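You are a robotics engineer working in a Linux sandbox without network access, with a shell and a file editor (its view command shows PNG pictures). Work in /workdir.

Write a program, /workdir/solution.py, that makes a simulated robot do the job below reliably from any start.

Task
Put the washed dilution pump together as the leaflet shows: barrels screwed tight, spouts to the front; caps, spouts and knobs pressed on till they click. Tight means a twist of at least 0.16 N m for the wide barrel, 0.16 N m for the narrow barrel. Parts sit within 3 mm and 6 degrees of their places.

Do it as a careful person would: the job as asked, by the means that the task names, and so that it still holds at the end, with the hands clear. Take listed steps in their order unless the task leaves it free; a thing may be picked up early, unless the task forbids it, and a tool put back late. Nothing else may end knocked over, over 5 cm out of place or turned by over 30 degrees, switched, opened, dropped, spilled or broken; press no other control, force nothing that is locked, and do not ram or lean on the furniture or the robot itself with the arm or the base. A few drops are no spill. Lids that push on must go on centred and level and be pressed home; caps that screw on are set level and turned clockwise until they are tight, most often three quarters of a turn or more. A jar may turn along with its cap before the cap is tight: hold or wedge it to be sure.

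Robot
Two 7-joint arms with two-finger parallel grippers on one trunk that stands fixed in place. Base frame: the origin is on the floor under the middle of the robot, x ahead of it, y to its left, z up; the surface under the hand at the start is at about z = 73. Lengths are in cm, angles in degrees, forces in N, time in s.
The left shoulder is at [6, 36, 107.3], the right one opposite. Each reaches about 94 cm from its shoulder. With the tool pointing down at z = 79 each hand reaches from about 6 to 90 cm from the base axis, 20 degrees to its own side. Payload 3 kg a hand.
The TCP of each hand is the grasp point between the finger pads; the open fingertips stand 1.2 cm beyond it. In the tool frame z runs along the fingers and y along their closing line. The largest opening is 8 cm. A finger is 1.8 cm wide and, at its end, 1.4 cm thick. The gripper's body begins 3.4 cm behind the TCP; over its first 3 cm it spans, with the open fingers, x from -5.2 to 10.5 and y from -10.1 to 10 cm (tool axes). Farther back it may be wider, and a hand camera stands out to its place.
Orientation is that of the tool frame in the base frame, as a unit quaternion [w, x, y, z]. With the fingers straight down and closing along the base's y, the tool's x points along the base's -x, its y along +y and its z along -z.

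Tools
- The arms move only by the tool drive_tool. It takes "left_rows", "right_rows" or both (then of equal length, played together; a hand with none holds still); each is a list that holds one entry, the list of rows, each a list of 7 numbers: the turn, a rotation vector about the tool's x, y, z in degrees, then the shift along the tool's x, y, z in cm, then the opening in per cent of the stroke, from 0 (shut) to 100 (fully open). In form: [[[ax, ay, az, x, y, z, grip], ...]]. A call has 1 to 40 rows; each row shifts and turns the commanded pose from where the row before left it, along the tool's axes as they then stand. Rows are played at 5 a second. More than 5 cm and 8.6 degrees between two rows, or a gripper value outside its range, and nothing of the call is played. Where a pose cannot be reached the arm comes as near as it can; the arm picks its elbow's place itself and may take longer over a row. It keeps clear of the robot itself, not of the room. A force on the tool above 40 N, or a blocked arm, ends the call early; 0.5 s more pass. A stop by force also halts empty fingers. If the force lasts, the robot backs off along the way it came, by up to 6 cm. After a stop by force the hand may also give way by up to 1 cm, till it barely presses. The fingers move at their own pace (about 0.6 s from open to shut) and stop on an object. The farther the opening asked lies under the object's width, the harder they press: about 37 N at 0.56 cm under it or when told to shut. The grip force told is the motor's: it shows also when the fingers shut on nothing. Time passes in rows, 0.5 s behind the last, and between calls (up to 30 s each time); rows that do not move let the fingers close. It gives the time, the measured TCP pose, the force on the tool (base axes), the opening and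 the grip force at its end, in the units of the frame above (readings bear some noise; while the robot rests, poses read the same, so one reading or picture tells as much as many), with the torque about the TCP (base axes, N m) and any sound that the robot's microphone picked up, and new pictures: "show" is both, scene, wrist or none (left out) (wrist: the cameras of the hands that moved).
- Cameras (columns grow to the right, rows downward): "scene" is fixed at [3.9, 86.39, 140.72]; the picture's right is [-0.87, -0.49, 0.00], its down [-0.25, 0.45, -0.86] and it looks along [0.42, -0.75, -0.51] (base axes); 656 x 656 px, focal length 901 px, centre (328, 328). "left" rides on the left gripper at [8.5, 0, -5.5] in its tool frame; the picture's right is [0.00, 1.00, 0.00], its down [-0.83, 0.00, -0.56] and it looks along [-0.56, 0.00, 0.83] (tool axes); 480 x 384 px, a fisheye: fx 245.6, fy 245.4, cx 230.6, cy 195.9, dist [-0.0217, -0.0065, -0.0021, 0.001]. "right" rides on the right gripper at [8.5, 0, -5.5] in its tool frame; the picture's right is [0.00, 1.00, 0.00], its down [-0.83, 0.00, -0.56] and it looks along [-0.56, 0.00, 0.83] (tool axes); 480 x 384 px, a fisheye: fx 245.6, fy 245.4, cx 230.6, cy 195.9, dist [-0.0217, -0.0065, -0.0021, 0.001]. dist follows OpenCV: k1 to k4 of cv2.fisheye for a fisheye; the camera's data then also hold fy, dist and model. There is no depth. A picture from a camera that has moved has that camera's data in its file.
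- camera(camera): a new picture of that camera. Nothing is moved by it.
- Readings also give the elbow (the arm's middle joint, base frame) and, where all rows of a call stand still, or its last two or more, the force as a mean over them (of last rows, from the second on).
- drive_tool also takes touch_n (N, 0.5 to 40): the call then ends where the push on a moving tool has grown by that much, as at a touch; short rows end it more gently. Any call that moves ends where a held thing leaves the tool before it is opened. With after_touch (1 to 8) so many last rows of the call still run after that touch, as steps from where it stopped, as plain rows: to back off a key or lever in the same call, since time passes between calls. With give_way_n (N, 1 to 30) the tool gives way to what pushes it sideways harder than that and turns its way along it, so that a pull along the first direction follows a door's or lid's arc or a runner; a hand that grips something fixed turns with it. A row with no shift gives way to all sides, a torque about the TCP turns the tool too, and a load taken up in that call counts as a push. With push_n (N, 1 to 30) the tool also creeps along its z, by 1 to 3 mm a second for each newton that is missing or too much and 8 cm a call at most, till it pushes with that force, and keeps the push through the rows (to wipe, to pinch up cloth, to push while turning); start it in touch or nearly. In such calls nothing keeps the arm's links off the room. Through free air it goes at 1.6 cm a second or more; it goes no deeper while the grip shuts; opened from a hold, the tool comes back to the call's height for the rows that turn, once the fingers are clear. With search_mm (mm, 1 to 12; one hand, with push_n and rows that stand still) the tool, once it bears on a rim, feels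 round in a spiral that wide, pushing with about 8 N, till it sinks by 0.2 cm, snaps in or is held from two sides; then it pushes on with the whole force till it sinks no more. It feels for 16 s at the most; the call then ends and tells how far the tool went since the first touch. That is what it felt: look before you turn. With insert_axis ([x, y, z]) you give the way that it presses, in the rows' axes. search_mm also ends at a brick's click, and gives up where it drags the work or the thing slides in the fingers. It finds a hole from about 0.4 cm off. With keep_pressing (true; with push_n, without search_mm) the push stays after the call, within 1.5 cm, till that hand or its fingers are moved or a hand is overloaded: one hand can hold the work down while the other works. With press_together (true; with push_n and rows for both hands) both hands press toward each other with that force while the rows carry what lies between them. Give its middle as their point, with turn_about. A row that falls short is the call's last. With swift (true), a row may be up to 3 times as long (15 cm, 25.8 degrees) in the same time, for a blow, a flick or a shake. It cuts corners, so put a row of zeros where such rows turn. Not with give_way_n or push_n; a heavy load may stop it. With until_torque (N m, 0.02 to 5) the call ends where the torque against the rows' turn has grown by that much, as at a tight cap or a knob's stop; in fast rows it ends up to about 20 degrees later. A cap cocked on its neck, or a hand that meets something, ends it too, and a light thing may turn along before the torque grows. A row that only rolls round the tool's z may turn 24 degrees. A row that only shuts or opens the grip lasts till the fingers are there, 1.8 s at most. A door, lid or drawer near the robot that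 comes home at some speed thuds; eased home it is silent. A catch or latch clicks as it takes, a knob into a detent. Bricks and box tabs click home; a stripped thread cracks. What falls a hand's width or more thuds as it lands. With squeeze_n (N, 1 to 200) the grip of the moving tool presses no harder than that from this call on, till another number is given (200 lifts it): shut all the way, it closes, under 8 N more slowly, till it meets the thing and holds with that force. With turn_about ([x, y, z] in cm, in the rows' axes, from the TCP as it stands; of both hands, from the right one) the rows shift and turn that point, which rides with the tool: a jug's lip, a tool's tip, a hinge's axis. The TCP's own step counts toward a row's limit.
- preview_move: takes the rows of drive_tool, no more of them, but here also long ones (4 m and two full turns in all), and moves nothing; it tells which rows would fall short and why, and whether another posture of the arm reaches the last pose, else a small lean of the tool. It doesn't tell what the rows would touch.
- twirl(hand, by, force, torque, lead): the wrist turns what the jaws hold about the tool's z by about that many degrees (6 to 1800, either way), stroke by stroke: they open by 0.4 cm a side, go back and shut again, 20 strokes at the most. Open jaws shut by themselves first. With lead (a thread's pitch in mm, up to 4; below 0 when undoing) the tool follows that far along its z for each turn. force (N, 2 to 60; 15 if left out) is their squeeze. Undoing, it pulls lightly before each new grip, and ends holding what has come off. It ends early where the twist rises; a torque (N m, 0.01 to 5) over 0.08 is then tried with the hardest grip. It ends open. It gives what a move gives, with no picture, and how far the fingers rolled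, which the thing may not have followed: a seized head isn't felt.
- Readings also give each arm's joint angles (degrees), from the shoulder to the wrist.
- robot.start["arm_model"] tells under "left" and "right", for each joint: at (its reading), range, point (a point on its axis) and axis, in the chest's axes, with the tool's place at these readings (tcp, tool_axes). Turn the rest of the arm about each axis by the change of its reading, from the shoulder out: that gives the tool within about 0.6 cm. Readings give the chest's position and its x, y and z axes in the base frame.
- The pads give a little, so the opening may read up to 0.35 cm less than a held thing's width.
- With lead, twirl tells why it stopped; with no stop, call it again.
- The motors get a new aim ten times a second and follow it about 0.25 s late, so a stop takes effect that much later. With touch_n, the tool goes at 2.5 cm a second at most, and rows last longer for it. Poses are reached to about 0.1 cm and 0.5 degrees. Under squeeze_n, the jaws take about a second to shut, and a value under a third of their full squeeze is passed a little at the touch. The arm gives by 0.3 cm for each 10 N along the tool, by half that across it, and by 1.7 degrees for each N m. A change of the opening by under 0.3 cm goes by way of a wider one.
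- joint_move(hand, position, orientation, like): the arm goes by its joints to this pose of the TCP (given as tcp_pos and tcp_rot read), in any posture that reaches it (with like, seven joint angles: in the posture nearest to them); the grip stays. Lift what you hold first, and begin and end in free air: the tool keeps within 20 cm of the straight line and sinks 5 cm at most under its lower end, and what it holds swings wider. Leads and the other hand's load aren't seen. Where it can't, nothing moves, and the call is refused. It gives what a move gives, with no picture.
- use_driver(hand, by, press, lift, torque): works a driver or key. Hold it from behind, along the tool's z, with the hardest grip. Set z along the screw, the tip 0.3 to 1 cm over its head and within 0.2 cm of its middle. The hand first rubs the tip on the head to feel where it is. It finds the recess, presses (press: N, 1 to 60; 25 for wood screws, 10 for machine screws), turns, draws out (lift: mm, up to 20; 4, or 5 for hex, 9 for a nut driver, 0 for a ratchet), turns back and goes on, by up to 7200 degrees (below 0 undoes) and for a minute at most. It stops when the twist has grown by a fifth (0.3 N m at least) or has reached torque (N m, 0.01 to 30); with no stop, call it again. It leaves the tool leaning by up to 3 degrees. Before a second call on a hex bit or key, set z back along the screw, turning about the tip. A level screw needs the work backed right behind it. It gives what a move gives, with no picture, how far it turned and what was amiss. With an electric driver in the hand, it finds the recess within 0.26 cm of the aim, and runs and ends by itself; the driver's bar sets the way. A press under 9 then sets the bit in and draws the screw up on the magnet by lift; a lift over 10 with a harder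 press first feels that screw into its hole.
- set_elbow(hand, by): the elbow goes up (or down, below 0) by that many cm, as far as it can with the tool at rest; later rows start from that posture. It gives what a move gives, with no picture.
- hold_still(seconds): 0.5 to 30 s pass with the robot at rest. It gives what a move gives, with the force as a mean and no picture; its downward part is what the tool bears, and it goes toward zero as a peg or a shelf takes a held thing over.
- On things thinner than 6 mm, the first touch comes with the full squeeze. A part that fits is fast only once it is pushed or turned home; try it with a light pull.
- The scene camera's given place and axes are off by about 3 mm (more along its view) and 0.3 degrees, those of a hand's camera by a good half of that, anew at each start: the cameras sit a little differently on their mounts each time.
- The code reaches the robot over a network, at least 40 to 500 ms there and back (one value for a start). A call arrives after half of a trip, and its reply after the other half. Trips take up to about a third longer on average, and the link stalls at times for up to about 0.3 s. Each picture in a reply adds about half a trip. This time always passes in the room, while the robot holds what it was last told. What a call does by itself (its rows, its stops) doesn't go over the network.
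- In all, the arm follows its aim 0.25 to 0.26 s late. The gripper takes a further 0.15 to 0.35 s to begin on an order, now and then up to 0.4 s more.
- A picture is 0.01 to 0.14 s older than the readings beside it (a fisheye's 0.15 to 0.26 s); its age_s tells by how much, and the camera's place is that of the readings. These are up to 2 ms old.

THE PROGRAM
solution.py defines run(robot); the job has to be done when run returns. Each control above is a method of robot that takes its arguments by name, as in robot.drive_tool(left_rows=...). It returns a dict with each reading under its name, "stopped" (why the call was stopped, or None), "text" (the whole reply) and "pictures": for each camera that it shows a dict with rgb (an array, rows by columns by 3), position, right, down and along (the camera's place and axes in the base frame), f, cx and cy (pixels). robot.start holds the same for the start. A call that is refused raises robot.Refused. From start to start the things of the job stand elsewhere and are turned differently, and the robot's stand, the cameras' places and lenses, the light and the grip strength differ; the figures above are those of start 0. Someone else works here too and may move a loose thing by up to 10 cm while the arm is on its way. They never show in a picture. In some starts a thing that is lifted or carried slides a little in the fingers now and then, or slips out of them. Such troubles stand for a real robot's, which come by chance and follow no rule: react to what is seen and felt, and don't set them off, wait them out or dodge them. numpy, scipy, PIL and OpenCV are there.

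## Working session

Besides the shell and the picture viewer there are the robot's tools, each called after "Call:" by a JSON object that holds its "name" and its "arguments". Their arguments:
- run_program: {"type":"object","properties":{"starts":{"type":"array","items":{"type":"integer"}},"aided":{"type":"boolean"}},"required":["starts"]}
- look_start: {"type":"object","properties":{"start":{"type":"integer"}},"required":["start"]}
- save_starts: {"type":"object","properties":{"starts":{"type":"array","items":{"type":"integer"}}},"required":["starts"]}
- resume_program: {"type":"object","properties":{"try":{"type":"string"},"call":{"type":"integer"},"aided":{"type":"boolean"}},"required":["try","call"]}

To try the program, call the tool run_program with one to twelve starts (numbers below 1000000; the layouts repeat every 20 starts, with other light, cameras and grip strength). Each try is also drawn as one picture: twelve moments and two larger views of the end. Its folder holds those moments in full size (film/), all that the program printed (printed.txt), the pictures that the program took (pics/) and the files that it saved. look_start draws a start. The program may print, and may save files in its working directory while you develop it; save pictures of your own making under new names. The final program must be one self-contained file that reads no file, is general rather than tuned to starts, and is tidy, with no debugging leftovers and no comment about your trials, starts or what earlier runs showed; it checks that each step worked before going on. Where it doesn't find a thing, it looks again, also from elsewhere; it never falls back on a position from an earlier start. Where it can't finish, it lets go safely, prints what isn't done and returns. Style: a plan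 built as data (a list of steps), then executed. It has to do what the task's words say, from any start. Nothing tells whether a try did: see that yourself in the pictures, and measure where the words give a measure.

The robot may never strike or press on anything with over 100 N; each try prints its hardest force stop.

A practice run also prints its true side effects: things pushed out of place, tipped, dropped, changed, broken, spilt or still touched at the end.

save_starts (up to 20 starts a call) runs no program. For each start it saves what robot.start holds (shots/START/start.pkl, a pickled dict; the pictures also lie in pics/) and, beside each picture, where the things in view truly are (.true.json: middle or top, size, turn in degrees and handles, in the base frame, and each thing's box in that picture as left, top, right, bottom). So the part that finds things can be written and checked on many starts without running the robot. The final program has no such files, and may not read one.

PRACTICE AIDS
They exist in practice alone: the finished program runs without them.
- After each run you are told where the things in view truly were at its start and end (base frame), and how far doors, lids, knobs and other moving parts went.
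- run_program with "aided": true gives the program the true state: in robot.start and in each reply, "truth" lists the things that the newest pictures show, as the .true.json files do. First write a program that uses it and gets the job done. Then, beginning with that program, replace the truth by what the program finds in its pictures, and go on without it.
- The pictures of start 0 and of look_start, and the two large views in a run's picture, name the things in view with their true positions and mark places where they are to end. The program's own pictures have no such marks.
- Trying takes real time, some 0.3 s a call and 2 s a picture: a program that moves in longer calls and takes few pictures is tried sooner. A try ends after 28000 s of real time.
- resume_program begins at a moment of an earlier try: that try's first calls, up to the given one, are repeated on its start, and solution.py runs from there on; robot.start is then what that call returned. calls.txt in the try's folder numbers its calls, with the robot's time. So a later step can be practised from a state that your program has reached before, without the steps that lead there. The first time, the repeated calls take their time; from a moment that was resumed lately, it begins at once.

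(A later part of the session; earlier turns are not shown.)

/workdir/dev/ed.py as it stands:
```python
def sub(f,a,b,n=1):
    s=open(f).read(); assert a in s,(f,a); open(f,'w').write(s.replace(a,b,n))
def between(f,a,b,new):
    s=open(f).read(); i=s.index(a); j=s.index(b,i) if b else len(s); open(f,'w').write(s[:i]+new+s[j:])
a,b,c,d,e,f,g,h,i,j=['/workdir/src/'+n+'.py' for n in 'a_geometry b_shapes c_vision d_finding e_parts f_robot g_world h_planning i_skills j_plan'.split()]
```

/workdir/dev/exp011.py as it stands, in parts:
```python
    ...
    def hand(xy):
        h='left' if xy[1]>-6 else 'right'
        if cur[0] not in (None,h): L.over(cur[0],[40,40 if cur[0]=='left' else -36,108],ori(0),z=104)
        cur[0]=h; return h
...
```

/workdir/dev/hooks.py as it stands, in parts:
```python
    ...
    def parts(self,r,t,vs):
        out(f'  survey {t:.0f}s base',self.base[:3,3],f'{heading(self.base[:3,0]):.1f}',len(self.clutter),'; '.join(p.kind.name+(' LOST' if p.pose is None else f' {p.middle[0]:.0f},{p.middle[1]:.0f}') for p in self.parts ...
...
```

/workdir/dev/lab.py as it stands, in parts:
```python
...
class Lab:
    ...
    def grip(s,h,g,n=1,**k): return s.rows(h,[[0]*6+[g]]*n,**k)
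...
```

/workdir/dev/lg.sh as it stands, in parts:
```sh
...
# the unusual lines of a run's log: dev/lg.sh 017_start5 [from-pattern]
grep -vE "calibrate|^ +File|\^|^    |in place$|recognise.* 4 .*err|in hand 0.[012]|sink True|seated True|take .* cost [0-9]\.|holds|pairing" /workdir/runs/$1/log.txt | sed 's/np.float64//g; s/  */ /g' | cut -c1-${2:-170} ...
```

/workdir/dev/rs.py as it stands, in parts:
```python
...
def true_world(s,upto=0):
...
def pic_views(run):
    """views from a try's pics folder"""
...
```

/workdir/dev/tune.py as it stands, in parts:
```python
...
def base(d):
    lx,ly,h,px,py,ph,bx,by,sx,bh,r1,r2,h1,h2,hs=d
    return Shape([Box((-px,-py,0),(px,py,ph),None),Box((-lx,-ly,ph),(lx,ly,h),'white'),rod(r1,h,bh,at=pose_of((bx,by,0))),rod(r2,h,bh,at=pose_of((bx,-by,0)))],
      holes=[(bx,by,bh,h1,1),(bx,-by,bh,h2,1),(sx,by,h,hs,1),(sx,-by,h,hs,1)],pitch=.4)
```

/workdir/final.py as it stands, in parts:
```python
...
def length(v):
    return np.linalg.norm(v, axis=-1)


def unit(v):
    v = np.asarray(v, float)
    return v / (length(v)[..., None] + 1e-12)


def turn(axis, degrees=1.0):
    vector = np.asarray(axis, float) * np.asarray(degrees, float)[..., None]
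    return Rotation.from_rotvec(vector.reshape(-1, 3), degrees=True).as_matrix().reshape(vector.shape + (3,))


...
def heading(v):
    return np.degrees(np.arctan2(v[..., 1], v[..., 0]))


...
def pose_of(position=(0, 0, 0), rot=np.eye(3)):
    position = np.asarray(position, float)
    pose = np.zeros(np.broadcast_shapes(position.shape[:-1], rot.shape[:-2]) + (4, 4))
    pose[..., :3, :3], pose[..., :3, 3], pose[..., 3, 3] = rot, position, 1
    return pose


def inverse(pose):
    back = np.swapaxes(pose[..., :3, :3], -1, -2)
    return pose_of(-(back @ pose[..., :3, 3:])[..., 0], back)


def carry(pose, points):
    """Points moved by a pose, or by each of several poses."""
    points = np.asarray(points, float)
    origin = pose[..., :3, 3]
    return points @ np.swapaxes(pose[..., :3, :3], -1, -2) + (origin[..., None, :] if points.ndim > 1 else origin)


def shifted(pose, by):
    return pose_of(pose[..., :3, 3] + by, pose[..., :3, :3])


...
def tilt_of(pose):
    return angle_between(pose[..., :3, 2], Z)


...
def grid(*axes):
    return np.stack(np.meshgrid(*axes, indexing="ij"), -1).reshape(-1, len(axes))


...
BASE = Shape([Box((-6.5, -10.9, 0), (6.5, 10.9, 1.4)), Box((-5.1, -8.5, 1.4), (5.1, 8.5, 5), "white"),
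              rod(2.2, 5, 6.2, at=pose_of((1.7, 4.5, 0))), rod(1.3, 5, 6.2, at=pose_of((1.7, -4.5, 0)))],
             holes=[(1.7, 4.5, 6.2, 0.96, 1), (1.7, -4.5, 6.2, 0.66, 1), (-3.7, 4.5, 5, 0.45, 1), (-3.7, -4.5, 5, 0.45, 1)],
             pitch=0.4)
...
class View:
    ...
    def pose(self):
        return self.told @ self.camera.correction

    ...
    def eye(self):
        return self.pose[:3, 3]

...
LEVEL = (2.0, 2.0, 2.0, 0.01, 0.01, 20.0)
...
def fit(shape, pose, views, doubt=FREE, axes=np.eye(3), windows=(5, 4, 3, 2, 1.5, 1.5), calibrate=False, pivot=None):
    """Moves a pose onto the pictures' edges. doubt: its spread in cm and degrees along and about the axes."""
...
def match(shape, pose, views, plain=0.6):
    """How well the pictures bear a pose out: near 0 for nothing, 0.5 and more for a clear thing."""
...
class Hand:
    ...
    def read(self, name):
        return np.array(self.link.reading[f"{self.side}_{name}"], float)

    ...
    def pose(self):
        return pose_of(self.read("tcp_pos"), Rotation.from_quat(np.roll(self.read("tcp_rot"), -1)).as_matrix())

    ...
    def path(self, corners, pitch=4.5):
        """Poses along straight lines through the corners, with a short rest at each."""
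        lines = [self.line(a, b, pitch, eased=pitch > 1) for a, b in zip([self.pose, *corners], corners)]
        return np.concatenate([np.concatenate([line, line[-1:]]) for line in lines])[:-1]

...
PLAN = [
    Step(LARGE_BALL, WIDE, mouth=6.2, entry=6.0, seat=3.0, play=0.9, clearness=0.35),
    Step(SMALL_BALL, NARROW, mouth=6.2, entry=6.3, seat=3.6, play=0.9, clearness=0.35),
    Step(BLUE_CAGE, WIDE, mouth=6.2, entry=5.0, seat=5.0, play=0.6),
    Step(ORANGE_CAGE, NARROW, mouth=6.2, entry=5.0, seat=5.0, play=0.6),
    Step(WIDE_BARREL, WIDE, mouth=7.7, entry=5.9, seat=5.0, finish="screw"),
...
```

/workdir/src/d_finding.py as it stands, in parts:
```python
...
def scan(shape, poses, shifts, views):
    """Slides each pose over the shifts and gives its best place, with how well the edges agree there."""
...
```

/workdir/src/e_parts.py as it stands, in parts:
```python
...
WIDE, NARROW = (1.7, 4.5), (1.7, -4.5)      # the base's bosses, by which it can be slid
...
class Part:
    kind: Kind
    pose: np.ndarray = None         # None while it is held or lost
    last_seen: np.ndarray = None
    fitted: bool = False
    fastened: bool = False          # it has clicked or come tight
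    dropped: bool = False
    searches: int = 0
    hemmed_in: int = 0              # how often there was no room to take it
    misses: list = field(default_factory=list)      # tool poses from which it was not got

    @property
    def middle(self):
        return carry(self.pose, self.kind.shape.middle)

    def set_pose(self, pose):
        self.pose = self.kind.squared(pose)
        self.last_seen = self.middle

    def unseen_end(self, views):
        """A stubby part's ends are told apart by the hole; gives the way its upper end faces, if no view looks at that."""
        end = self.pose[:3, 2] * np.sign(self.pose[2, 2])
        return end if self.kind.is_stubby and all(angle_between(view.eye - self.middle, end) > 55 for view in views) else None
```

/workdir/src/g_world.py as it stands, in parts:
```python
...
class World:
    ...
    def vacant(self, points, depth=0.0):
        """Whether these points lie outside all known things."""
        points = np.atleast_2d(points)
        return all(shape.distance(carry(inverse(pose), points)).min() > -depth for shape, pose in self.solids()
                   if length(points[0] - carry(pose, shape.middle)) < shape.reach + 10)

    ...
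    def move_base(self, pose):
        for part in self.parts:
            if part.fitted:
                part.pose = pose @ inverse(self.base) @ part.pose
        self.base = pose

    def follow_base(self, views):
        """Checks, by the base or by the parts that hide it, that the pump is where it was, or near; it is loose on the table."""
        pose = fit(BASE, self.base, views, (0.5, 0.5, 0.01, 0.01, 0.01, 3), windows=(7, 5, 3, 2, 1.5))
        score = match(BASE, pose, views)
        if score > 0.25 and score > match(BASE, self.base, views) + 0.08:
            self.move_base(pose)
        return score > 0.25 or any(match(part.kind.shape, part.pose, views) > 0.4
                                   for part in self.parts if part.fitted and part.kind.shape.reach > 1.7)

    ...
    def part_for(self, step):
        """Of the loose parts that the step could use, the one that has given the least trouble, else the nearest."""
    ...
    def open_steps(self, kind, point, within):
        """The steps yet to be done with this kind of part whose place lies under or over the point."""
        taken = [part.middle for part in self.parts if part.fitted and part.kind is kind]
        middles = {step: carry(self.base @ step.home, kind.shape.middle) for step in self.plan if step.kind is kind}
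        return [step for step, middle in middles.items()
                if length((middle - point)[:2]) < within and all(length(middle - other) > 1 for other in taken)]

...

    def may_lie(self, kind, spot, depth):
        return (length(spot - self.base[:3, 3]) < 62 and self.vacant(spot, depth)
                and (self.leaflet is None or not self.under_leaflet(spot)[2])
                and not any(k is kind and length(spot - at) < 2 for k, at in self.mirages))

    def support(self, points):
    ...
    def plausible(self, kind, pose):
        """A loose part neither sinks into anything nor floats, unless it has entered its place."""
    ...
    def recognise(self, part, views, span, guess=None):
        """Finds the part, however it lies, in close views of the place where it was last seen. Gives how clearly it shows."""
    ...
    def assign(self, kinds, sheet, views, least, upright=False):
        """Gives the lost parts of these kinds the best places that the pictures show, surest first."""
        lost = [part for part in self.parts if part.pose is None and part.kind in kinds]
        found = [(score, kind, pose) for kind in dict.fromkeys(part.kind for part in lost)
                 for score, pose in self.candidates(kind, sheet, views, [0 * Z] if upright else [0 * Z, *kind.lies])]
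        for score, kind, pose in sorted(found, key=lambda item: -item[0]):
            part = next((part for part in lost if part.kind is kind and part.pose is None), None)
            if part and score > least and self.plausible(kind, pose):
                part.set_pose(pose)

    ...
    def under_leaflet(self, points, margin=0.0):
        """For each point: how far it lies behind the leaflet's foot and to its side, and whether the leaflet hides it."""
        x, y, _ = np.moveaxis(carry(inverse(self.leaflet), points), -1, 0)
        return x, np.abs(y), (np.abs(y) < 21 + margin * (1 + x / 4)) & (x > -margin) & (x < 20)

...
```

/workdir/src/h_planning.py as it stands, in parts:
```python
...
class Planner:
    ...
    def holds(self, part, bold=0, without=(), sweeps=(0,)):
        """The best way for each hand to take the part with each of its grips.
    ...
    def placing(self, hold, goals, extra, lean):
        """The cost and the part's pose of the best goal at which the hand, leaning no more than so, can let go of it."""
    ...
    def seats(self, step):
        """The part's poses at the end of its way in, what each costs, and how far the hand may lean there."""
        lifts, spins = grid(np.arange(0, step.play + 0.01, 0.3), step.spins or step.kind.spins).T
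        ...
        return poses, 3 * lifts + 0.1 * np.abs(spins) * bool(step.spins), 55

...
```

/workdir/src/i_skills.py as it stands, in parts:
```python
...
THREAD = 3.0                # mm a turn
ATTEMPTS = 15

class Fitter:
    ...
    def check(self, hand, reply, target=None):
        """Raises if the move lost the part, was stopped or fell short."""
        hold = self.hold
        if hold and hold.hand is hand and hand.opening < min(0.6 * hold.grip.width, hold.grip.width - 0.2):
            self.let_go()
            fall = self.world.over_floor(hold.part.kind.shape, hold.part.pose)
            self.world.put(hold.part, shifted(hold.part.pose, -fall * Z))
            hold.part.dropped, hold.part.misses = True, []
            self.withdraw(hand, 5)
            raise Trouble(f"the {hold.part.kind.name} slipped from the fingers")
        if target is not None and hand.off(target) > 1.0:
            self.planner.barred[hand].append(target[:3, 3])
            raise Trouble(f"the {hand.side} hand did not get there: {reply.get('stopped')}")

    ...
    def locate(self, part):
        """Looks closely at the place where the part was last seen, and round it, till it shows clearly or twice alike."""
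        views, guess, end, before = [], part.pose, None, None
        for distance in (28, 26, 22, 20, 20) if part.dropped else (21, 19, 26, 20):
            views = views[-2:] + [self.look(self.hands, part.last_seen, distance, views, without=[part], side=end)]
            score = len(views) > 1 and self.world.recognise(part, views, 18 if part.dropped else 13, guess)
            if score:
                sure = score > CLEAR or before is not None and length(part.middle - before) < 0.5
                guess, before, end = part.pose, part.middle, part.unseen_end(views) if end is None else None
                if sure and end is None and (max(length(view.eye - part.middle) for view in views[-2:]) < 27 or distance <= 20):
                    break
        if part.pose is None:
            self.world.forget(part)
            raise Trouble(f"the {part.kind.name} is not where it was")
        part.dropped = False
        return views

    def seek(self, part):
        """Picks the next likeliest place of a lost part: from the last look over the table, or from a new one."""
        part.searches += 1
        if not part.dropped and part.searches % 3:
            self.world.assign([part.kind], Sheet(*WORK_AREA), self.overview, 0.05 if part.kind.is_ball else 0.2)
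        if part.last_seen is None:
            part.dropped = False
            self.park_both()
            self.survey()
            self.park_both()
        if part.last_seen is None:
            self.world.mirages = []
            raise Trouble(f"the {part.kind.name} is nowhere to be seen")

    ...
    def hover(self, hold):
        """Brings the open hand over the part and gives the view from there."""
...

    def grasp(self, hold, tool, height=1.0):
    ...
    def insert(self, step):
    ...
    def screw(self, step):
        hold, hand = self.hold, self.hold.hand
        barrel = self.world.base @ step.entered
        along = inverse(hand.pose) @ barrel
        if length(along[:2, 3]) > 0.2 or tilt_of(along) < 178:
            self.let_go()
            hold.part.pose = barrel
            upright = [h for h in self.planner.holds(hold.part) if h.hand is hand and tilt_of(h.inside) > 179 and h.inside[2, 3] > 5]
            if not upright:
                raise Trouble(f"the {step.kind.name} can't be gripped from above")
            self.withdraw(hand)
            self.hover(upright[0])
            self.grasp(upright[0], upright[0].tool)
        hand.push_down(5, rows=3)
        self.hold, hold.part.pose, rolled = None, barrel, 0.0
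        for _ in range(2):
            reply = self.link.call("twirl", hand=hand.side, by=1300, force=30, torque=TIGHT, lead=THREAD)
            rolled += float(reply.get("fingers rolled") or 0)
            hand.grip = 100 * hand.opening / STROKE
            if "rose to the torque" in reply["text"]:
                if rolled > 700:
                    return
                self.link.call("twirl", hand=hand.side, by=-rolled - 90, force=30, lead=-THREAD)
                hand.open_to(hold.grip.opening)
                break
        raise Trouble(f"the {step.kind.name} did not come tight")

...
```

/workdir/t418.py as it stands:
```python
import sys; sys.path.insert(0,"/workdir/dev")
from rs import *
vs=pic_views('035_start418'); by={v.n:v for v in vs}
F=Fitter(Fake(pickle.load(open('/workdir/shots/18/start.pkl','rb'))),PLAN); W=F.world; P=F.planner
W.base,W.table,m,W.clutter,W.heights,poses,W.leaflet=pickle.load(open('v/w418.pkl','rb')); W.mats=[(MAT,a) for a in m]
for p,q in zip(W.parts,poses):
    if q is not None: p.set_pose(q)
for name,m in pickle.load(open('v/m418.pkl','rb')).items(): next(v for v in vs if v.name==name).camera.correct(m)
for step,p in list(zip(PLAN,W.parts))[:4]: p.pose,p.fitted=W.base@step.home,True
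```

View /workdir/v/a.png

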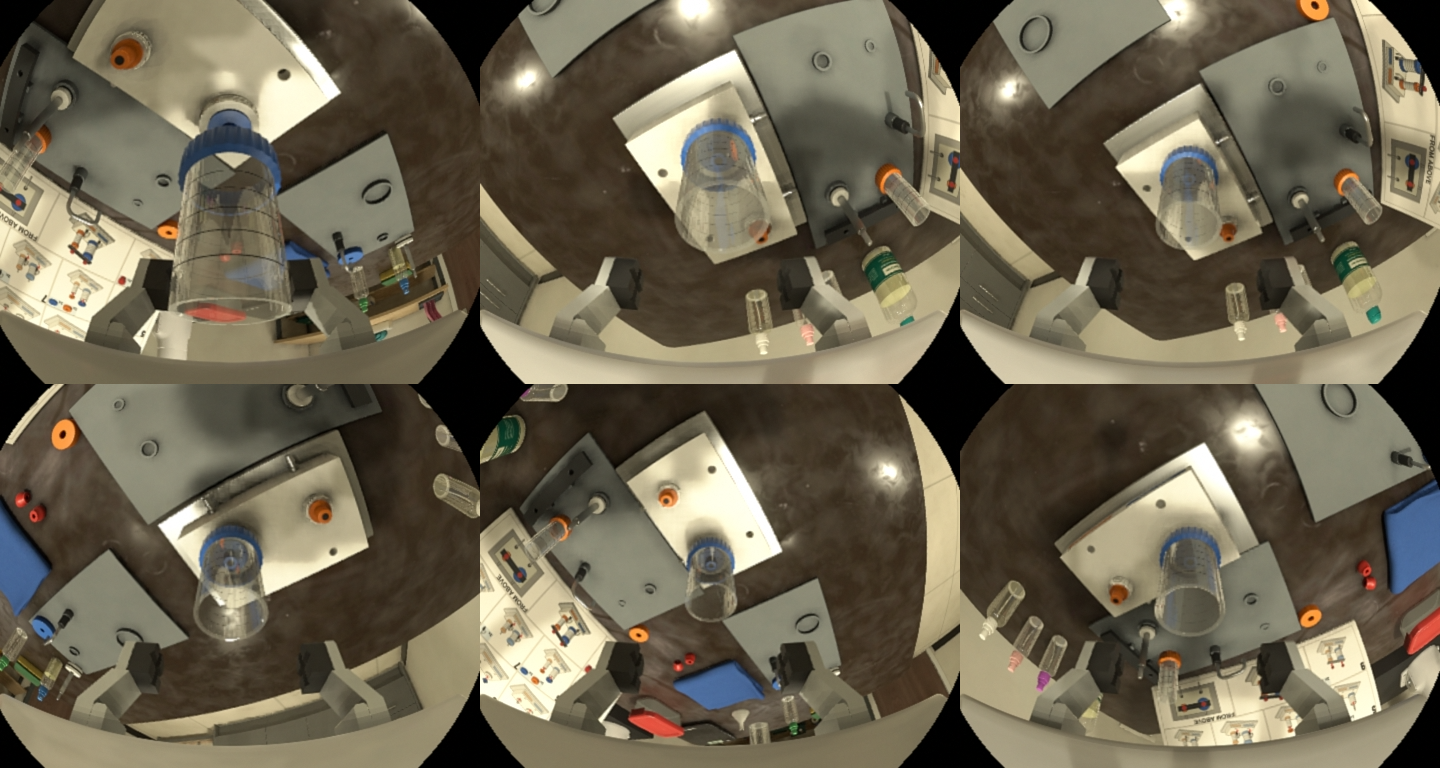

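```bash
cd /workdir; cat > t.py <<'E'
exec(open('t418.py').read())
B=W.base
for ns in ((139,141,144),(157,),(161,163,166),(179,),(184,186),(200,),(204,),(218,),(224,),(237,),(246,),(252,254,257,259)):
    v=[by[n] for n in ns]; out=[]
    for dx in (0,.8):
        Q=fit(BASE,shifted(B,np.array([dx,dx/4,0])),v,(0.5, 0.5, 0.01, 0.01, 0.01, 3), windows=(7, 5, 3, 2, 1.5)); out.append((round(match(BASE,Q,v),2),np.round(carry(Q,np.array([*WIDE,0]))[:2],2),round(heading(Q[:3,0]),1)))
    print(ns,*out,np.round(v[0].tool[:3,3],2))
p=W.parts[4]; p.last_seen=np.array([77.9,11,83.1]); p.pose=None
print(W.recognise(p,[by[252],by[254]],13,pose_of((77.92,11.01,78.9))))
E
dev/py t.py | sed 's/np.float64//g; s/array//g'
```

```text
(139, 141, 144) ((0.74), ([77.69, 10.97]), (-177.8)) ((0.69), ([77.81, 11.  ]), (-178.2)) [77.81 12.79 89.92]
(157,) ((0.38), ([77.29, 10.89]), (-179.8)) ((0.41), ([77.85, 10.97]), (-179.6)) [77.9  11.05 83.97]
(161, 163, 166) ((0.46), ([77.39, 10.93]), (-179.5)) ((0.47), ([77.81, 10.99]), (-179.5)) [77.84 10.89 87.98]
(179,) ((0.5), ([77.49, 10.95]), (-178.8)) ((0.34), ([77.81, 11.05]), (179.8)) [77.52 20.04 83.9 ]
(184, 186) ((0.53), ([77.49, 10.96]), (-178.7)) ((0.36), ([77.79, 11.02]), (179.9)) [78.07 20.   88.02]
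(200,) ((0.6), ([77.68, 10.98]), (-177.7)) ((0.27), ([77.91, 11.06]), (-179.6)) [77.77 11.05 85.22]
(204,) ((0.44), ([77.15, 10.99]), (179.3)) ((0.37), ([77.86, 11.08]), (-179.7)) [76.96 10.49 87.97]
(218,) ((0.61), ([77.55, 10.98]), (-178.2)) ((0.43), ([77.83, 11.05]), (-179.2)) [77.39 19.92 85.15]
(224,) ((0.58), ([77.55, 10.98]), (-178.1)) ((0.55), ([77.81, 11.04]), (-178.5)) [77.27 19.97 87.96]
(237,) ((0.25), ([77.33, 10.85]), (-179.4)) ((0.49), ([77.82, 10.94]), (-178.0)) [77.96 11.1  91.16]
(246,) ((0.56), ([77.1 , 10.83]), (-179.8)) ((0.24), ([77.94, 10.84]), (-180.0)) [77.92 11.01 91.29]
(252, 254, 257, 259) ((0.57), ([77.13, 10.77]), (-179.7)) ((0.2), ([77.93, 10.83]), (179.8)) [75.41  7.94 95.19]
0.45445726964132366
```

```bash
cd /workdir; cat > t.py <<'E'
import sys; sys.path.insert(0,"/workdir/dev")
from rs import *
for run,a in (('035_start407',78),('035_start405',68)):
    vs=pic_views(run)
    print(run,' '.join(f"{v.n}{v.name[0]}({(v.eye+v.pose[:3,2]*(v.eye[2]-75)/-v.pose[2,2])[0]:.0f},{(v.eye+v.pose[:3,2]*(v.eye[2]-75)/-v.pose[2,2])[1]:.0f})" for v in vs[a:]))
E
dev/py t.py; grep -n "^def scan" -A16 src/*.py | cut -d- -f3-
```

```text
035_start407 206r(62,-10) 210l(64,29) 212l(63,25) 214l(64,25) 221l(67,-0) 228l(66,-1) 231r(75,-24) 233r(73,-21) 235r(70,-24) 237r(72,-20) 244r(60,-6) 250r(59,-8) 254l(44,34) 256l(44,35) 258l(44,37) 264l(57,-7) 269l(58,-7) 272l(74,0) 274l(75,1) 276l(74,-2) 286l(58,-15) 293l(58,-14) 296r(84,-15) 298r(83,-17) 300r(82,-17) 308r(56,-8) 313r(58,-8) 316l(66,21) 318l(65,20) 320l(63,21) 323l(65,12) 332l(60,-5) 334l(58,-6) 336l(58,-4) 340r(59,-4) 342r(60,-5) 345l(47,43) 345r(47,-3) 347l(47,19) 347r(47,-27) 348l(69,19) 348r(69,-27) 349l(69,43) 349r(69,-3) 350l(72,42) 350r(72,-2) 351l(72,18) 351r(72,-26) 356r(94,-31) 358r(91,-29) 361r(93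,-28) 364r(93,-32) 366r(94,-31) 368r(91,-29) 370r(93,-28) 374r(93,-32) 377l(44,34) 377r(44,-12) 378l(44,10) 378r(44,-36) 379l(66,10) 379r(67,-36) 380l(67,34) 380r(66,-12) 381l(69,32) 381r(69,-11) 382l(69,9) 382r(69,-35) 389l(26,38) 391l(24,38) 393l(25,39) 398r(27,39) 402l(26,38) 404l(24,38) 406l(25,39) 411r(27,38) 415l(26,38) 417l(24,38) 419l(25,39) 424r(27,39) 427l(51,40) 427r(51,-5) 428l(51,16) 428r(51,-30) 429l(73,17) 429r(73,-29) 431l(73,41) 431r(73,-6) 432l(76,39) 432r(76,-4) 433l(76,16) 433r(76,-28) 437l(56,14) 439l(55,13) 441l(55,14) 444r(56,14) 447r(56,14) 449r(55,14) 452l(55,12) 454l(53,11) 456l(54,13) 461l(57,-13) 463r(22,-0) 474r(61,-16) 479r(64,-16) 482r(77,-30) 485r(77,-30) 489r(75,-30) 496r(60,0) 500r(59,2) 502r(80,-7) 504r(80,-7) 506r(81,-8) 513r(59,9) 517r(60,13) 519r(66,16) 521r(66,16) 523r(66,14) 530r(59,-8) 535r(59,-6)
035_start405 239l(46,-26) 245l(47,-24) 248l(76,-14) 250l(76,-11) 252l(78,-20) 261l(58,1) 274l(58,1) 283l(58,1) 293l(78,-17) 298l(76,-14) 300l(76,-11) 303r(77,-16) 310l(61,27) 312l(61,25) 314l(60,16) 321l(59,-3) 326l(62,-3) 331l(75,-13) 334r(76,-13) 336r(74,-15) 341r(75,-13) 343r(76,-13) 345r(74,-16) 353r(35,12) 358r(39,11) 360r(40,11) 362r(38,9) 369r(78,-146) 371l(16,-21) 381l(60,-12) 386l(63,-12) 389r(71,-25) 391r(71,-25) 395r(71,-25) 402r(55,2) 406r(55,4) 409r(52,12) 412r(52,12) 416l(53,13) 423l(55,-11) 428l(55,-14) 430l(72,-4) 432l(73,-4) 434l(71,-6) 441l(54,-14) 445l(54,-16)
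src/d_finding.py:93:def scan(shape, poses, shifts, views):
    """Slides each pose over the shifts and gives its best place, with how well the edges agree there."""
    found = []
    for pose in poses:
        middle, total, count = carry(pose, shape.middle), np.zeros(len(shifts)), 0.0
        for view in views:
            points, pixels, normals, slope, paints = view.trace(shape, pose, coarse=2.0)
            seen = view.sees(points, pixels)
            if seen.sum() > 4:
                offsets = (view.project(middle + shifts) - view.project(middle)).astype(np.float32)
                sigma = 1.0 if length(slope).mean() < 11 else 1.8
                weight = np.where(paints[seen] == "", 0.6, 1.0) / len(points)
                total += view.agreement(pixels[seen].astype(np.float32) + offsets[:, None], normals[seen], paints[seen], sigma) @ weight
                count += weight.sum()
        found.append((total.max() / max(count, 0.3), shifted(pose, shifts[total.argmax()])))
    return sorted(found, key=lambda item: -item[0])
```

```bash
cd /workdir; cat > t.py <<'E'
import sys,cv2,glob,numpy as np
def im(run,n):
    i=cv2.imread(sorted(glob.glob(f'runs/035_start{run}/pics/{n}_*.png'))[0]); cv2.putText(i,f'{run} {n}',(5,20),0,.7,(0,255,255),2); return i
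ims=[im(407,n) for n in (323,332,334,439)]+[im(405,n) for n in (252,261,283,298)]+[im(405,n) for n in (303,334,336,345)]
cv2.imwrite('v/a.png',np.vstack([np.hstack(ims[k:k+4]) for k in (0,4,8)]))
E
python3 t.py; awk '$2>815 && $2<1010' runs/035_start405/calls.txt | awk '{printf "%s:%s%s ",$1,$2,substr($4,1,1)}'
```

```text
225:824.7d 226:826.6d 227:828.5d 228:830.4d 229:832.9d 230:833.9d 231:834.9j 232:835.8d 233:838.1d 234:840.6d 235:842.5d 236:844.4d 237:846.2d 238:849.3d 239:850.2d 240:851.1j 241:852.0d 242:854.3d 243:856.8d 244:858.7d 245:860.5d 246:862.4d 247:865.5d 248:869.2d 249:873.3j 250:874.1d 251:877.5d 252:878.8d 253:880.9d 254:882.5j 255:883.4d 256:886.1j 257:887.0d 258:901.0j 259:906.8j 260:908.1d 261:911.0d 262:911.9d 263:913.7d 264:919.6j 265:922.1j 266:923.0d 267:926.3j 268:927.1d 269:933.8j 270:934.8d 271:938.5d 272:939.7d 273:941.8d 274:947.4j 275:948.5d 276:952.7d 277:953.6d 278:955.9d 279:957.4d 280:963.7d 281:965.1d 282:968.2d 283:971.5d 284:973.9j 285:975.1d 286:976.0d 287:979.6j 288:983.3j 289:984.2d 290:988.4j 291:989.5d 292:992.3d 293:993.2d 294:995.1d 295:996.5j 296:997.4d 297:1000.6j 298:1001.5d 
```

View /workdir/v/a.png

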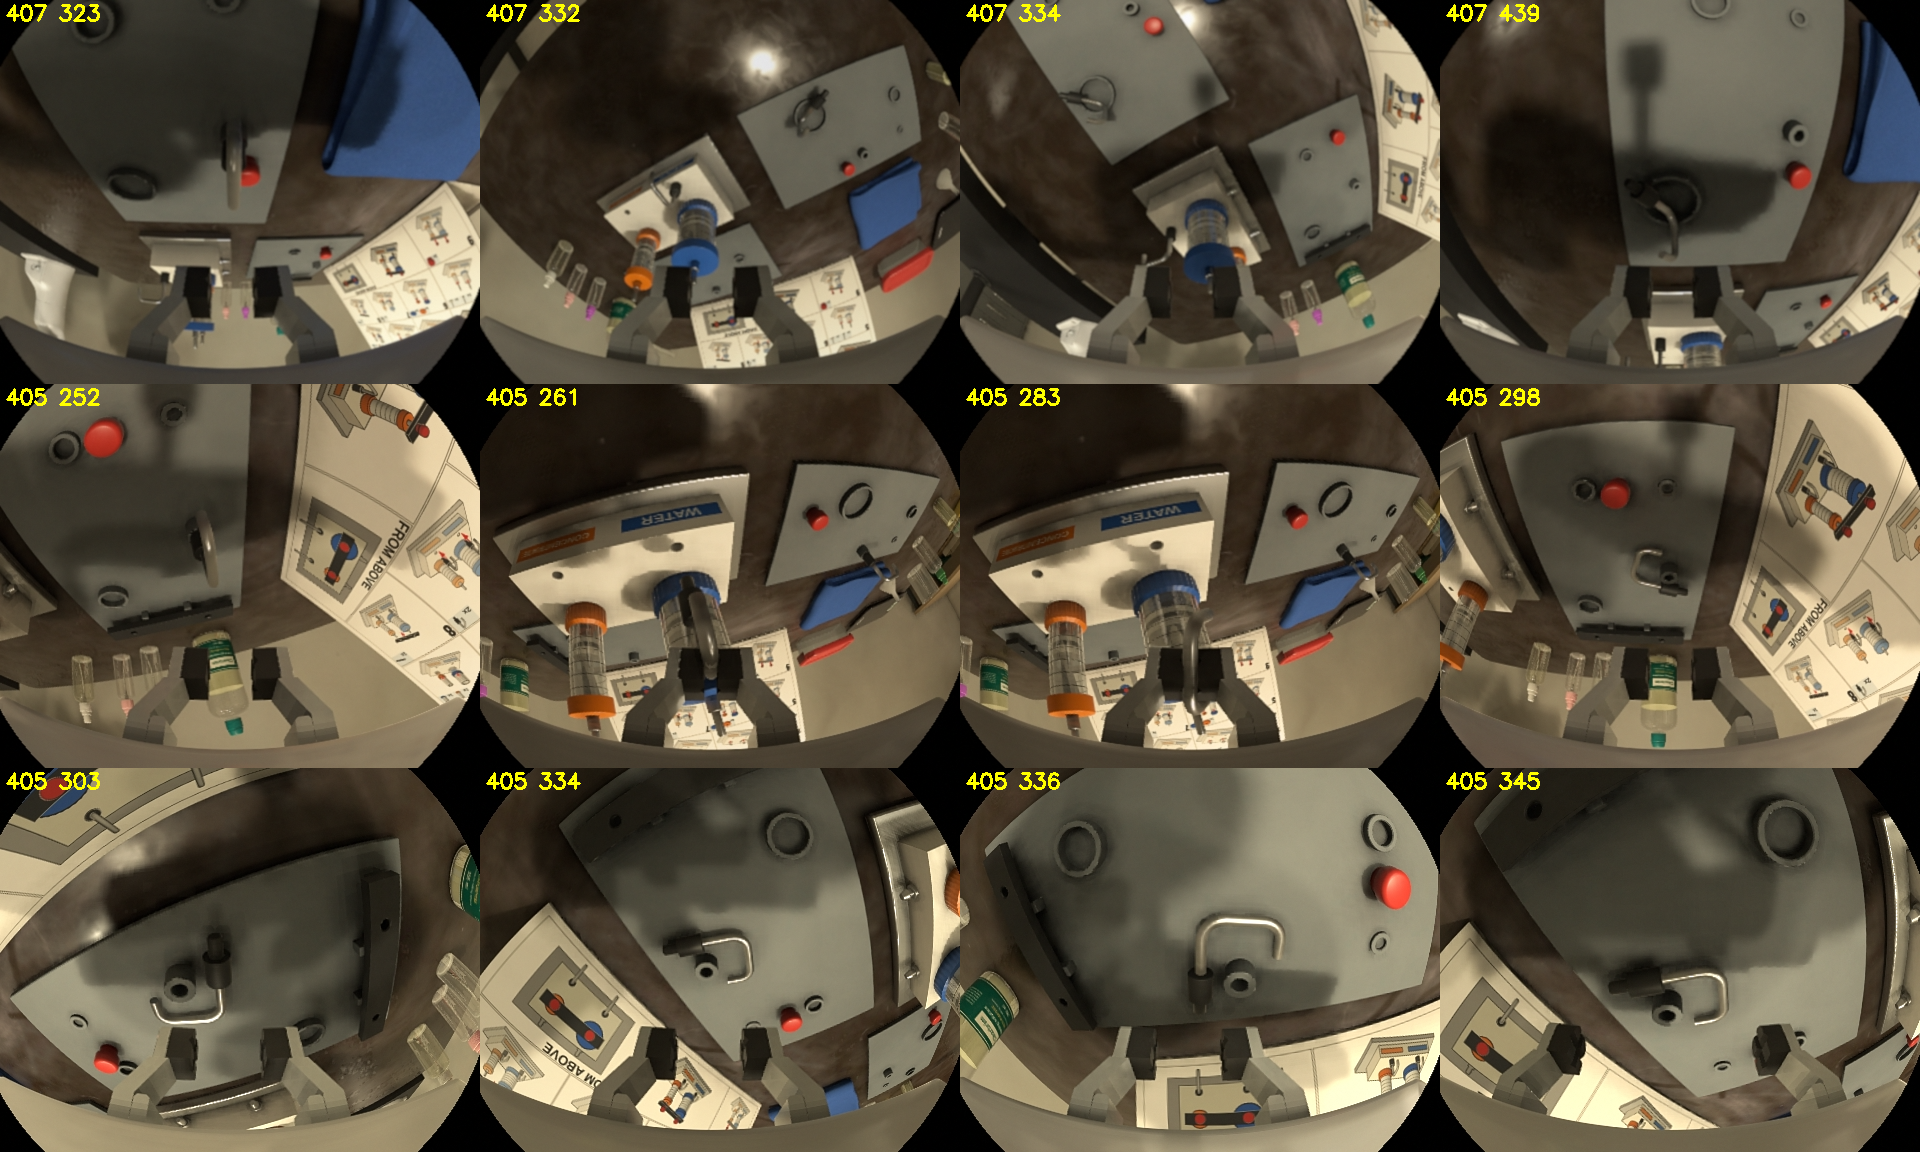

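```bash
cd /workdir; cmp final.py solution.py && echo same; sed -n 110,205p src/f_robot.py; grep -n "^def hunt" -A40 src/d_finding.py | cut -d- -f2- | head -60
```

```text
same
            reply = self.call("drive_tool", **{f"{hand.side}_rows": [rows[hand][chunk].tolist()] for hand in rows}, **given)
            if reply.get("stopped"):
                break
        return reply


class Hand:
    def __init__(self, link, side, arm):
        self.link, self.side, self.arm = link, side, arm
        self.grip = 100.0

    def read(self, name):
        return np.array(self.link.reading[f"{self.side}_{name}"], float)

    @property
    def pose(self):
        return pose_of(self.read("tcp_pos"), Rotation.from_quat(np.roll(self.read("tcp_rot"), -1)).as_matrix())

    @property
    def opening(self):
        return float(self.read("opening"))

    @property
    def joints(self):
        return self.read("joint angles")

    def rows(self, path, count=0):
        poses = np.concatenate([self.pose[None], path, np.repeat(path[-1:], max(0, count - len(path)), 0)])
        steps = inverse(poses[:-1]) @ poses[1:]
        return np.column_stack([turn_vector(steps[:, :3, :3]), steps[:, :3, 3], np.full(len(steps), self.grip)])

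    def line(self, start, end, pitch=4.5, degrees=8.2, eased=True):
        """Tool poses from start to end, turning the way that the wrist's range allows."""
        ends = np.stack([start, end])
        yaws = self.arm.yaw(ends)
        angle = length(turn_vector(start[:3, :3].T @ end[:3, :3]))
        if angle < 15:
            yaws[1] = yaws[0] + wrap(yaws[1] - yaws[0])
        least = max(1, int(length(end[:3, 3] - start[:3, 3]) / pitch), int(angle / degrees))
        for count in itertools.count(least):
            share = np.linspace(0, 1, count + 1)
            if eased:
                share = share - 0.7 * np.sin(2 * np.pi * share) / (2 * np.pi) * min(1.0, 8 / count)
            poses = self.arm.tool_at(*[np.multiply.outer(1 - share, a) + np.multiply.outer(share, b)
                                       for a, b in (ends[:, :3, 3], ends[:, :3, 2], yaws)])
            steps = inverse(poses[:-1]) @ poses[1:]
            if length(steps[:, :3, 3]).max() <= pitch and length(turn_vector(steps[:, :3, :3])).max() <= degrees:
                return poses[1:]

    def path(self, corners, pitch=4.5):
        """Poses along straight lines through the corners, with a short rest at each."""
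        lines = [self.line(a, b, pitch, eased=pitch > 1) for a, b in zip([self.pose, *corners], corners)]
        return np.concatenate([np.concatenate([line, line[-1:]]) for line in lines])[:-1]

    def go(self, *corners, pitch=4.5, **options):
        return self.link.drive({self: self.path(corners, pitch)}, **options)

    def shift(self, by, **options):
        return self.go(shifted(self.pose, by), **options)

    def stay(self, rows=1, **options):
        return self.link.drive({self: self.pose[None]}, rest=rows - 1, **options)

    def open_to(self, width, rows=1):
        self.grip = float(np.clip(100 * width / STROKE, 0, 100))
        if self.stay(rows).get("stopped"):
            self.stay(rows)

    def ease_to(self, width):
        """Closes the fingers slowly, so that what they push along doesn't roll off."""
        grips = np.linspace(self.grip, 100 * width / STROKE, 1 + int((self.grip - 100 * width / STROKE) / 4.2))[1:]
        self.link.call("drive_tool", **{f"{self.side}_rows": [[[0] * 6 + [grip] for grip in grips.tolist()]]})

    def swing_to(self, target, joints):
        x, y, z, w = Rotation.from_matrix(target[:3, :3]).as_quat().tolist()
        return self.link.call("joint_move", hand=self.side, position=target[:3, 3].tolist(), orientation=[w, x, y, z],
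                              like=joints.tolist())

    def feel(self, target, pitch=0.5, touch=4.0, **options):
        """Goes slowly to the target, or till it touches something."""
        return self.go(target, pitch=pitch, touch_n=touch, **options)

    def push_down(self, force, rows=6, **options):
        return self.stay(rows, push_n=force, insert_axis=(-self.pose[2, :3]).tolist(), **options)

    def off(self, target):
        return length(target[:3, 3] - self.pose[:3, 3])

    def settle(self, target, within=0.12, tries=2):
        """Trims the tool's place, by its readings, till it is at the target."""
        for _ in range(tries):
            if self.off(target) < within or self.feel(target, 0.25).get("stopped"):
                break
165:def hunt(kind, sheet, views, floor, lies, allowed, floor_at, clues=40):
    """Scored poses of a kind of part that rests, in one of the given ways, on about this floor within the sheet."""
    paint, radius, _ = kind.mark
    lifts = np.array([0, 0.4, 0.8, 1.3])
    across = np.linspace(-1, 1, 2 * int(4 * radius + 2) + 1) * (radius + 0.5)
    found = []
    for lie in lies:
        attitudes = kind.attitudes(lie)
        level = carry(kind.resting(attitudes[0], (floor + 0.4) * Z), kind.mark[2] * Z)[2]
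        spots = [[spot for spot in (np.array([*place, z]) for _, place in sheet.blobs(views, paint, radius, z, 150)) if allowed(spot)]
                 for z in ((level, level + 1.4) if kind.shape is BAR else (level,))]
        if kind.shape is BAR:
            pairs = [(j, a, b) for holes in spots for j, b in enumerate(holes) for a in holes[:j] if abs(length(a - b) - 9) < 0.5]
            guesses = [[pose_of((a + b) / 2 - 1.2 * Z, turn(Z, heading(a - b)))] for _, a, b in sorted(pairs, key=lambda pair: pair[0])]
        else:
            guesses = [[kind.resting(rot, np.array([*spot[:2], floor_at(spot)])) for rot in attitudes]
                       for spot in spots[0][:max(4, clues // len(attitudes))]]
        for poses in guesses[:4 * clues]:
            near = best_views(views, carry(poses[0], kind.shape.middle), 4)
            found += scan(kind.shape, poses, grid(across, across, lifts), near)[:1]
    return proven(kind, found, views, 14 if kind.is_ball else 6)


class Sighting:
    """Tries many poses of one shape at once against those edges of some views that known things don't account for."""
    ROUNDS = (2.5, 400, 16), (2.5, 200, 16), (1.7, 120, 24), (1.7, 60, 24), (1.0, 30, 40), (1.0, 15, 40)   # blur, poses, tries

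    def __init__(self, kind, views, known, screens):
        self.kind, self.views, self.fields = kind, views, {}
        for view in views:
            explained = silhouette(view, screens)
            for shape, pose in known:
                points, pixels, *_ = view.trace(shape, pose, 0.25)
                for pixel in np.rint(pixels[view.sees(points, pixels)]).astype(int).tolist():
                    cv2.circle(explained, pixel, 2, 1.0, -1)
            edges = np.float32(view.thin_edges(kind.shape.paint or "white") * (1 - 0.7 * explained)[..., None])
            for sigma in {sigma for sigma, _, _ in self.ROUNDS}:
                pairs = 2.5 * sigma * blur(edges, sigma).reshape(*edges.shape[:2], 2, 2)
                self.fields[view, sigma] = (pairs / np.maximum(length(pairs), 1)[..., None]).reshape(edges.shape)

    def score(self, poses, sigma=1.0):
```

```bash
cd /workdir; cp -r src /tmp/src_bak12; cat > /tmp/e1.py <<'E'
exec(open('/workdir/dev/ed.py').read())
sub(g,'''        pose = fit(BASE, self.base, views, (0.5, 0.5, 0.01, 0.01, 0.01, 3), windows=(7, 5, 3, 2, 1.5))
        score = match(BASE, pose, views)
        if score > 0.25 and''','''        def fitted(guess):
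            pose = fit(BASE, guess, views, (0.5, 0.5, 0.01, 0.01, 0.01, 3), windows=(7, 5, 3, 2, 1.5))
            return match(BASE, pose, views), pose

        score, pose = fitted(self.base)
        across = np.linspace(-1.5, 1.5, 16)
        for _, guess in scan(BASE, self.base @ pose_of(rot=turn(Z, np.arange(-6, 6.1, 1.5))), grid(across, across, [0]), views)[:2]:
            clearer, farther = fitted(guess)
            if clearer > max(0.4, score + 0.08):
                score, pose = clearer, farther
        if score > 0.25 and''')
sub(g,'''            if part and score > least and self.plausible(kind, pose):''','''            if part and score > least and self.plausible(kind, pose) and not self.is_mirage(kind, carry(pose, kind.shape.middle)):''')
sub(g,'''    def may_lie(self, kind, spot, depth):
        return (length(spot - self.base[:3, 3]) < 62 and self.vacant(spot, depth)
                and (self.leaflet is None or not self.under_leaflet(spot)[2])
                and not any(k is kind and length(spot - at) < 2 for k, at in self.mirages))
''','''    def is_mirage(self, kind, spot):
        return any(other is kind and length(spot - at) < 2 for other, at in self.mirages[-7:])

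    def may_lie(self, kind, spot, depth):
        return (length(spot - self.base[:3, 3]) < 62 and self.vacant(spot, depth) and not self.is_mirage(kind, spot)
                and (self.leaflet is None or not self.under_leaflet(spot)[2]))
''')
sub(e,'''    misses: list = field(default_factory=list)      # tool poses from which it was not got
''','''    misses: list = field(default_factory=list)      # tool poses from which it was not got
    trail: list = field(default_factory=list)       # places over which it was carried before it fell
''')
sub(i,'''            hold.part.dropped, hold.part.misses = True, []
''','''            way_back = (hold.tool[:3, 3] - hold.part.middle) * (1, 1, 0)
            hold.part.trail = list(hold.part.middle + np.outer(np.arange(12, length(way_back) + 2, 14), unit(way_back)))
            hold.part.dropped, hold.part.misses = True, []
''')
sub(i,'''            score = len(views) > 1 and self.world.recognise''','''            if self.world.open_steps(part.kind, part.last_seen, 3):
                self.world.follow_base(views)
            score = len(views) > 1 and self.world.recognise''')
sub(i,'''        part.dropped = False
        return views
''','''        part.dropped, part.trail = False, []
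        return views
''')
sub(i,'''        """Picks the next likeliest place of a lost part: from the last look over the table, or from a new one."""
        part.searches += 1
''','''        """Picks the next likeliest place of a lost part: on its trail, from the last look over the table, or from a new one."""
        if part.trail:
            part.last_seen = part.trail.pop(0)
            return
        part.searches += 1
''')
sub(i,'''            self.hover(upright[0])
            self.grasp(upright[0], upright[0].tool)
''','''            self.world.follow_base([self.hover(upright[0])])
            barrel = self.world.base @ step.entered
            self.grasp(upright[0], barrel @ inverse(hold.part.pose) @ upright[0].tool)
''')
sub(i,"ATTEMPTS = 15","ATTEMPTS = 18")
E
python3 /tmp/e1.py; cat > t.py <<'E'
exec(open('t418.py').read())
B=W.base; old=fit(BASE,shifted(B,np.array([.8,.2,0])),[by[n] for n in (139,141,144)],LEVEL)
for start in (old,B):
  for ns in ((157,),(179,),(200,),(204,),(218,),(237,),(246,),(252,)):
    v=[by[n] for n in ns]; W.move_base(start); t=time.time(); r=W.follow_base(v)
    print(ns,r,round(match(BASE,W.base,v),2),np.round(carry(W.base,np.array([*WIDE,0]))[:2],2),round(heading(W.base[:3,0]),1),f'{time.time()-t:.1f}s')
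E
cat > t2.py <<'E'
import sys; sys.path.insert(0,"/workdir/dev")
from rs import *
cv2.setNumThreads(1)
for s in (5,0,1,7,9,11,12):
    F,W,P=true_world(s,10); p=W.part_for(PLAN[10]); G=P.seats(PLAN[10]); out=[]
    for h in P.holds(p):
        c=h.cost+P.placing(replace(h, inside=shifted(h.inside, -0.12 * Z)),*G)[0]
        out.append((round(float(c),1),h.hand.side[0],round(float(h.grip.cost),1),round(180-tilt_of(h.inside))))
    out.sort(); print(s,np.round(p.middle[:2]),out[:3],'plain',[o for o in out if o[2]<6][:2],flush=True)
E
dev/py t.py > o1.txt 2>&1 & dev/py t2.py > o2.txt 2>&1; wait; cat o1.txt o2.txt
```

```text
(157,) True 0.66 [77.79 10.95] -177.5 0.2s
(179,) True 0.62 [77.74 10.97] -177.6 0.2s
(200,) True 0.62 [77.75 10.98] -177.2 0.2s
(204,) True 0.65 [77.77 10.95] -177.3 0.2s
(218,) True 0.75 [77.75 10.95] -177.2 0.2s
(237,) True 0.56 [77.74 10.91] -177.2 0.2s
(246,) True 0.56 [77.11 10.83] -179.8 0.2s
(252,) True 0.54 [77.13 10.78] -179.8 0.2s
(157,) True 0.66 [77.78 10.94] -177.4 0.1s
(179,) True 0.62 [77.73 10.97] -177.5 0.1s
(200,) True 0.6 [77.68 10.98] -177.7 0.1s
(204,) True 0.65 [77.77 10.95] -177.3 0.1s
(218,) True 0.75 [77.75 10.96] -177.2 0.1s
(237,) True 0.56 [77.74 10.91] -177.2 0.1s
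(246,) True 0.54 [77.14 10.87] 179.7 0.1s
(252,) True 0.5 [77.14 10.87] 179.7 0.1s
5 [ 77. -11.] [(10.9, 'r', 0.5, 8), (11.6, 'l', 7.0, 25), (12.5, 'l', 7.0, 42)] plain [(10.9, 'r', 0.5, 8), (13.9, 'l', 3.0, 45)]
0 [ 78. -10.] [(10.5, 'r', 0.5, 8), (11.1, 'l', 7.0, 25), (12.2, 'l', 7.0, 42)] plain [(10.5, 'r', 0.5, 8), (inf, 'r', 0.0, 0)]
1 [78. -8.] [(10.6, 'l', 7.0, 25), (11.8, 'l', 7.0, 42), (14.0, 'r', 6.0, 0)] plain [(inf, 'r', 0.0, 0), (inf, 'r', 0.0, 0)]
7 [ 83. -15.] [(11.3, 'r', 0.5, 8), (12.4, 'r', 6.0, 0), (14.1, 'r', 6.0, 5)] plain [(11.3, 'r', 0.5, 8), (16.0, 'r', 1.0, 15)]
9 [ 77. -10.] [(10.9, 'l', 7.0, 25), (12.2, 'l', 7.0, 42), (14.1, 'r', 6.0, 0)] plain [(inf, 'r', 0.0, 0), (inf, 'r', 0.0, 0)]
11 [ 77. -10.] [(9.0, 'r', 1.0, 15), (9.6, 'r', 0.5, 8), (11.3, 'l', 6.0, 40)] plain [(9.0, 'r', 1.0, 15), (9.6, 'r', 0.5, 8)]
12 [ 77. -10.] [(10.9, 'l', 7.0, 25), (12.1, 'l', 7.0, 42), (14.6, 'r', 6.0, 0)] plain [(inf, 'r', 0.0, 0), (inf, 'r', 0.0, 0)]
```

```bash
cd /workdir; diff <(grep -n "def spout_grips" -A9 /tmp/src_bak10/e_parts.py | cut -d- -f2-) <(grep -n "def spout_grips" -A9 src/e_parts.py | cut -d- -f2-); grep -n "def carry_out" -A8 /tmp/src_bak10/i_skills.py; for r in runs/02[3-9]_start*; do [ -f $r/log.txt ] && { echo -n "$r "; awk '/orange cap: in place/{f=1} /handle bar/{f=0} f' $r/log.txt | grep -E "take|sink|would not|slipped|did not|PASSED" | sed -E 's/^\[[^]]*\] +//; s/\[[^]]*\]//; s/ yaw -?[0-9]+//; s/ w 0.5//; s/ cost//; s/take //; s/sink //' | tr '\n' '|' | tr -s ' ' | cut -c1-230; echo; }; done 2>/dev/null | tail -42
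```

```text
1c1
< 173:def spout_grips():
---
> 180:def spout_grips():
3,5c3,6
<     level = np.linspace((1.5, 0, 6.3), (2.7, 0, 6.3), 3)
<     rolled = [Grip(pose_of((2.1, 0, 6.3), turn(X, roll) @ turn(Z, side) @ DOWN @ turn(Y, pitch)), 0.5, level, 6 + abs(roll) / 15)
<               for side in (0, 180) for roll in (0, 20, -20, 35, -35, 50, -50) for pitch in (0, 20, -20, 40, -40)]
---
>     level = np.linspace((1.3, 0, 6.3), (2.5, 0, 6.3), 3)
>     rolled = [Grip(pose_of((1.9, 0, 6.3), turn(X, roll) @ turn(Z, side) @ DOWN @ turn(Y, pitch)) @ pose_of(-0.4 * Z),
>                    0.5, level, 6 + abs(roll) / 15)
>               for side in (0, 180) for roll in range(-45, 46, 15) for pitch in (0, 5, 20, -20, 40, -40)]
10d10
< def bar_grips():
415:    def carry_out(self, step):
416-        for _ in range(ATTEMPTS):
417-            loose = [part for part in self.world.parts if part.kind is step.kind and not part.fitted]
418-            part = min(loose, key=lambda part: (part.last_seen is None, len(part.misses)))
419-            if not self.planner.reaches(part, step):
420-                print(f"  neither hand reaches the place of the {step.kind.name}")
421-                break
422-            try:
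423-                if self.attempt(step, part):
runs/023_start226 left 5.3 tilt 33 pitch 30 |True tilt 30 click|right 6.4 tilt 12 pitch 8 |True tilt 8 click|

runs/023_start231 
runs/023_start232 left 2.4 tilt 25 pitch 22 |True tilt 22 click|left 13.0 tilt 49 pitch 44 |True tilt 44 click|

runs/023_start233 left 3.4 tilt 32 pitch 30 |True tilt 30 click|right 4.0 tilt 13 pitch 8 |True tilt 8 click|

runs/023_start235 left 3.2 tilt 34 pitch 30 |True tilt 30 click|right 3.5 tilt 12 pitch 8 |True tilt 8 click|

runs/023_start236 right 25.0 tilt 21 pitch 20 |True tilt 20 |right 2.9 tilt 25 pitch 22 |True tilt 22 click|left 2.4 tilt 26 pitch 22 |True tilt 22 click|

runs/023_start237 left 2.5 tilt 26 pitch 22 |True tilt 22 click|right 15.1 tilt 27 pitch 28 |True tilt 28 |left 15.5 tilt 31 pitch 28 |True tilt 28 click|

runs/023_start238 right 0.2 tilt 4 pitch 0 |right 10.6 tilt 17 pitch 75 w 1.46 |right 8.3 tilt 0 pitch 94 w 5.011974481140655 |the fingers did not get the spout|left 8.9 tilt 24 pitch 20 |there is no room to the spout|there is no room to the spout|

runs/025_start18 
runs/028_start244 right 4.6 tilt 14 pitch 8 |True tilt 8 click|left 2.6 tilt 27 pitch 22 |True tilt 22 click|

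runs/028_start248 right 4.3 tilt 12 pitch 8 |True tilt 8 click|left 2.5 tilt 27 pitch 22 |True tilt 22 click|

runs/028_start250 left 2.4 tilt 27 pitch 22 |False tilt 14 |False tilt 14 |False tilt 23 |the spout would not go in|left 20.4 tilt 5 pitch 90 w 1.46 |PASSED to right pitch 15 opening 0.52|True tilt 15 click|right 5.2 tilt 13 pitch 8 |True tilt 8 cl

runs/028_start251 left 2.4 tilt 26 pitch 22 |True tilt 22 click|right 7.2 tilt 19 pitch 15 |True tilt 15 click|

runs/028_start254 right 7.5 tilt 19 pitch 15 |True tilt 15 click|left 2.5 tilt 27 pitch 22 |True tilt 22 click|

runs/028_start255 left 3.2 tilt 34 pitch 30 |True tilt 30 click|right 5.0 tilt 13 pitch 8 |True tilt 8 click|

runs/028_start257 right 14.6 tilt 44 pitch 51 |right 11.9 tilt 5 pitch 90 w 1.46 |PASSED to left pitch 15 opening 0.5|True tilt 15 |left 2.5 tilt 26 pitch 22 |True tilt 22 click|

runs/028_start259 left 3.3 tilt 34 pitch 30 |True tilt 30 click|right 15.0 tilt 5 pitch 0 |True tilt 0 click|
```

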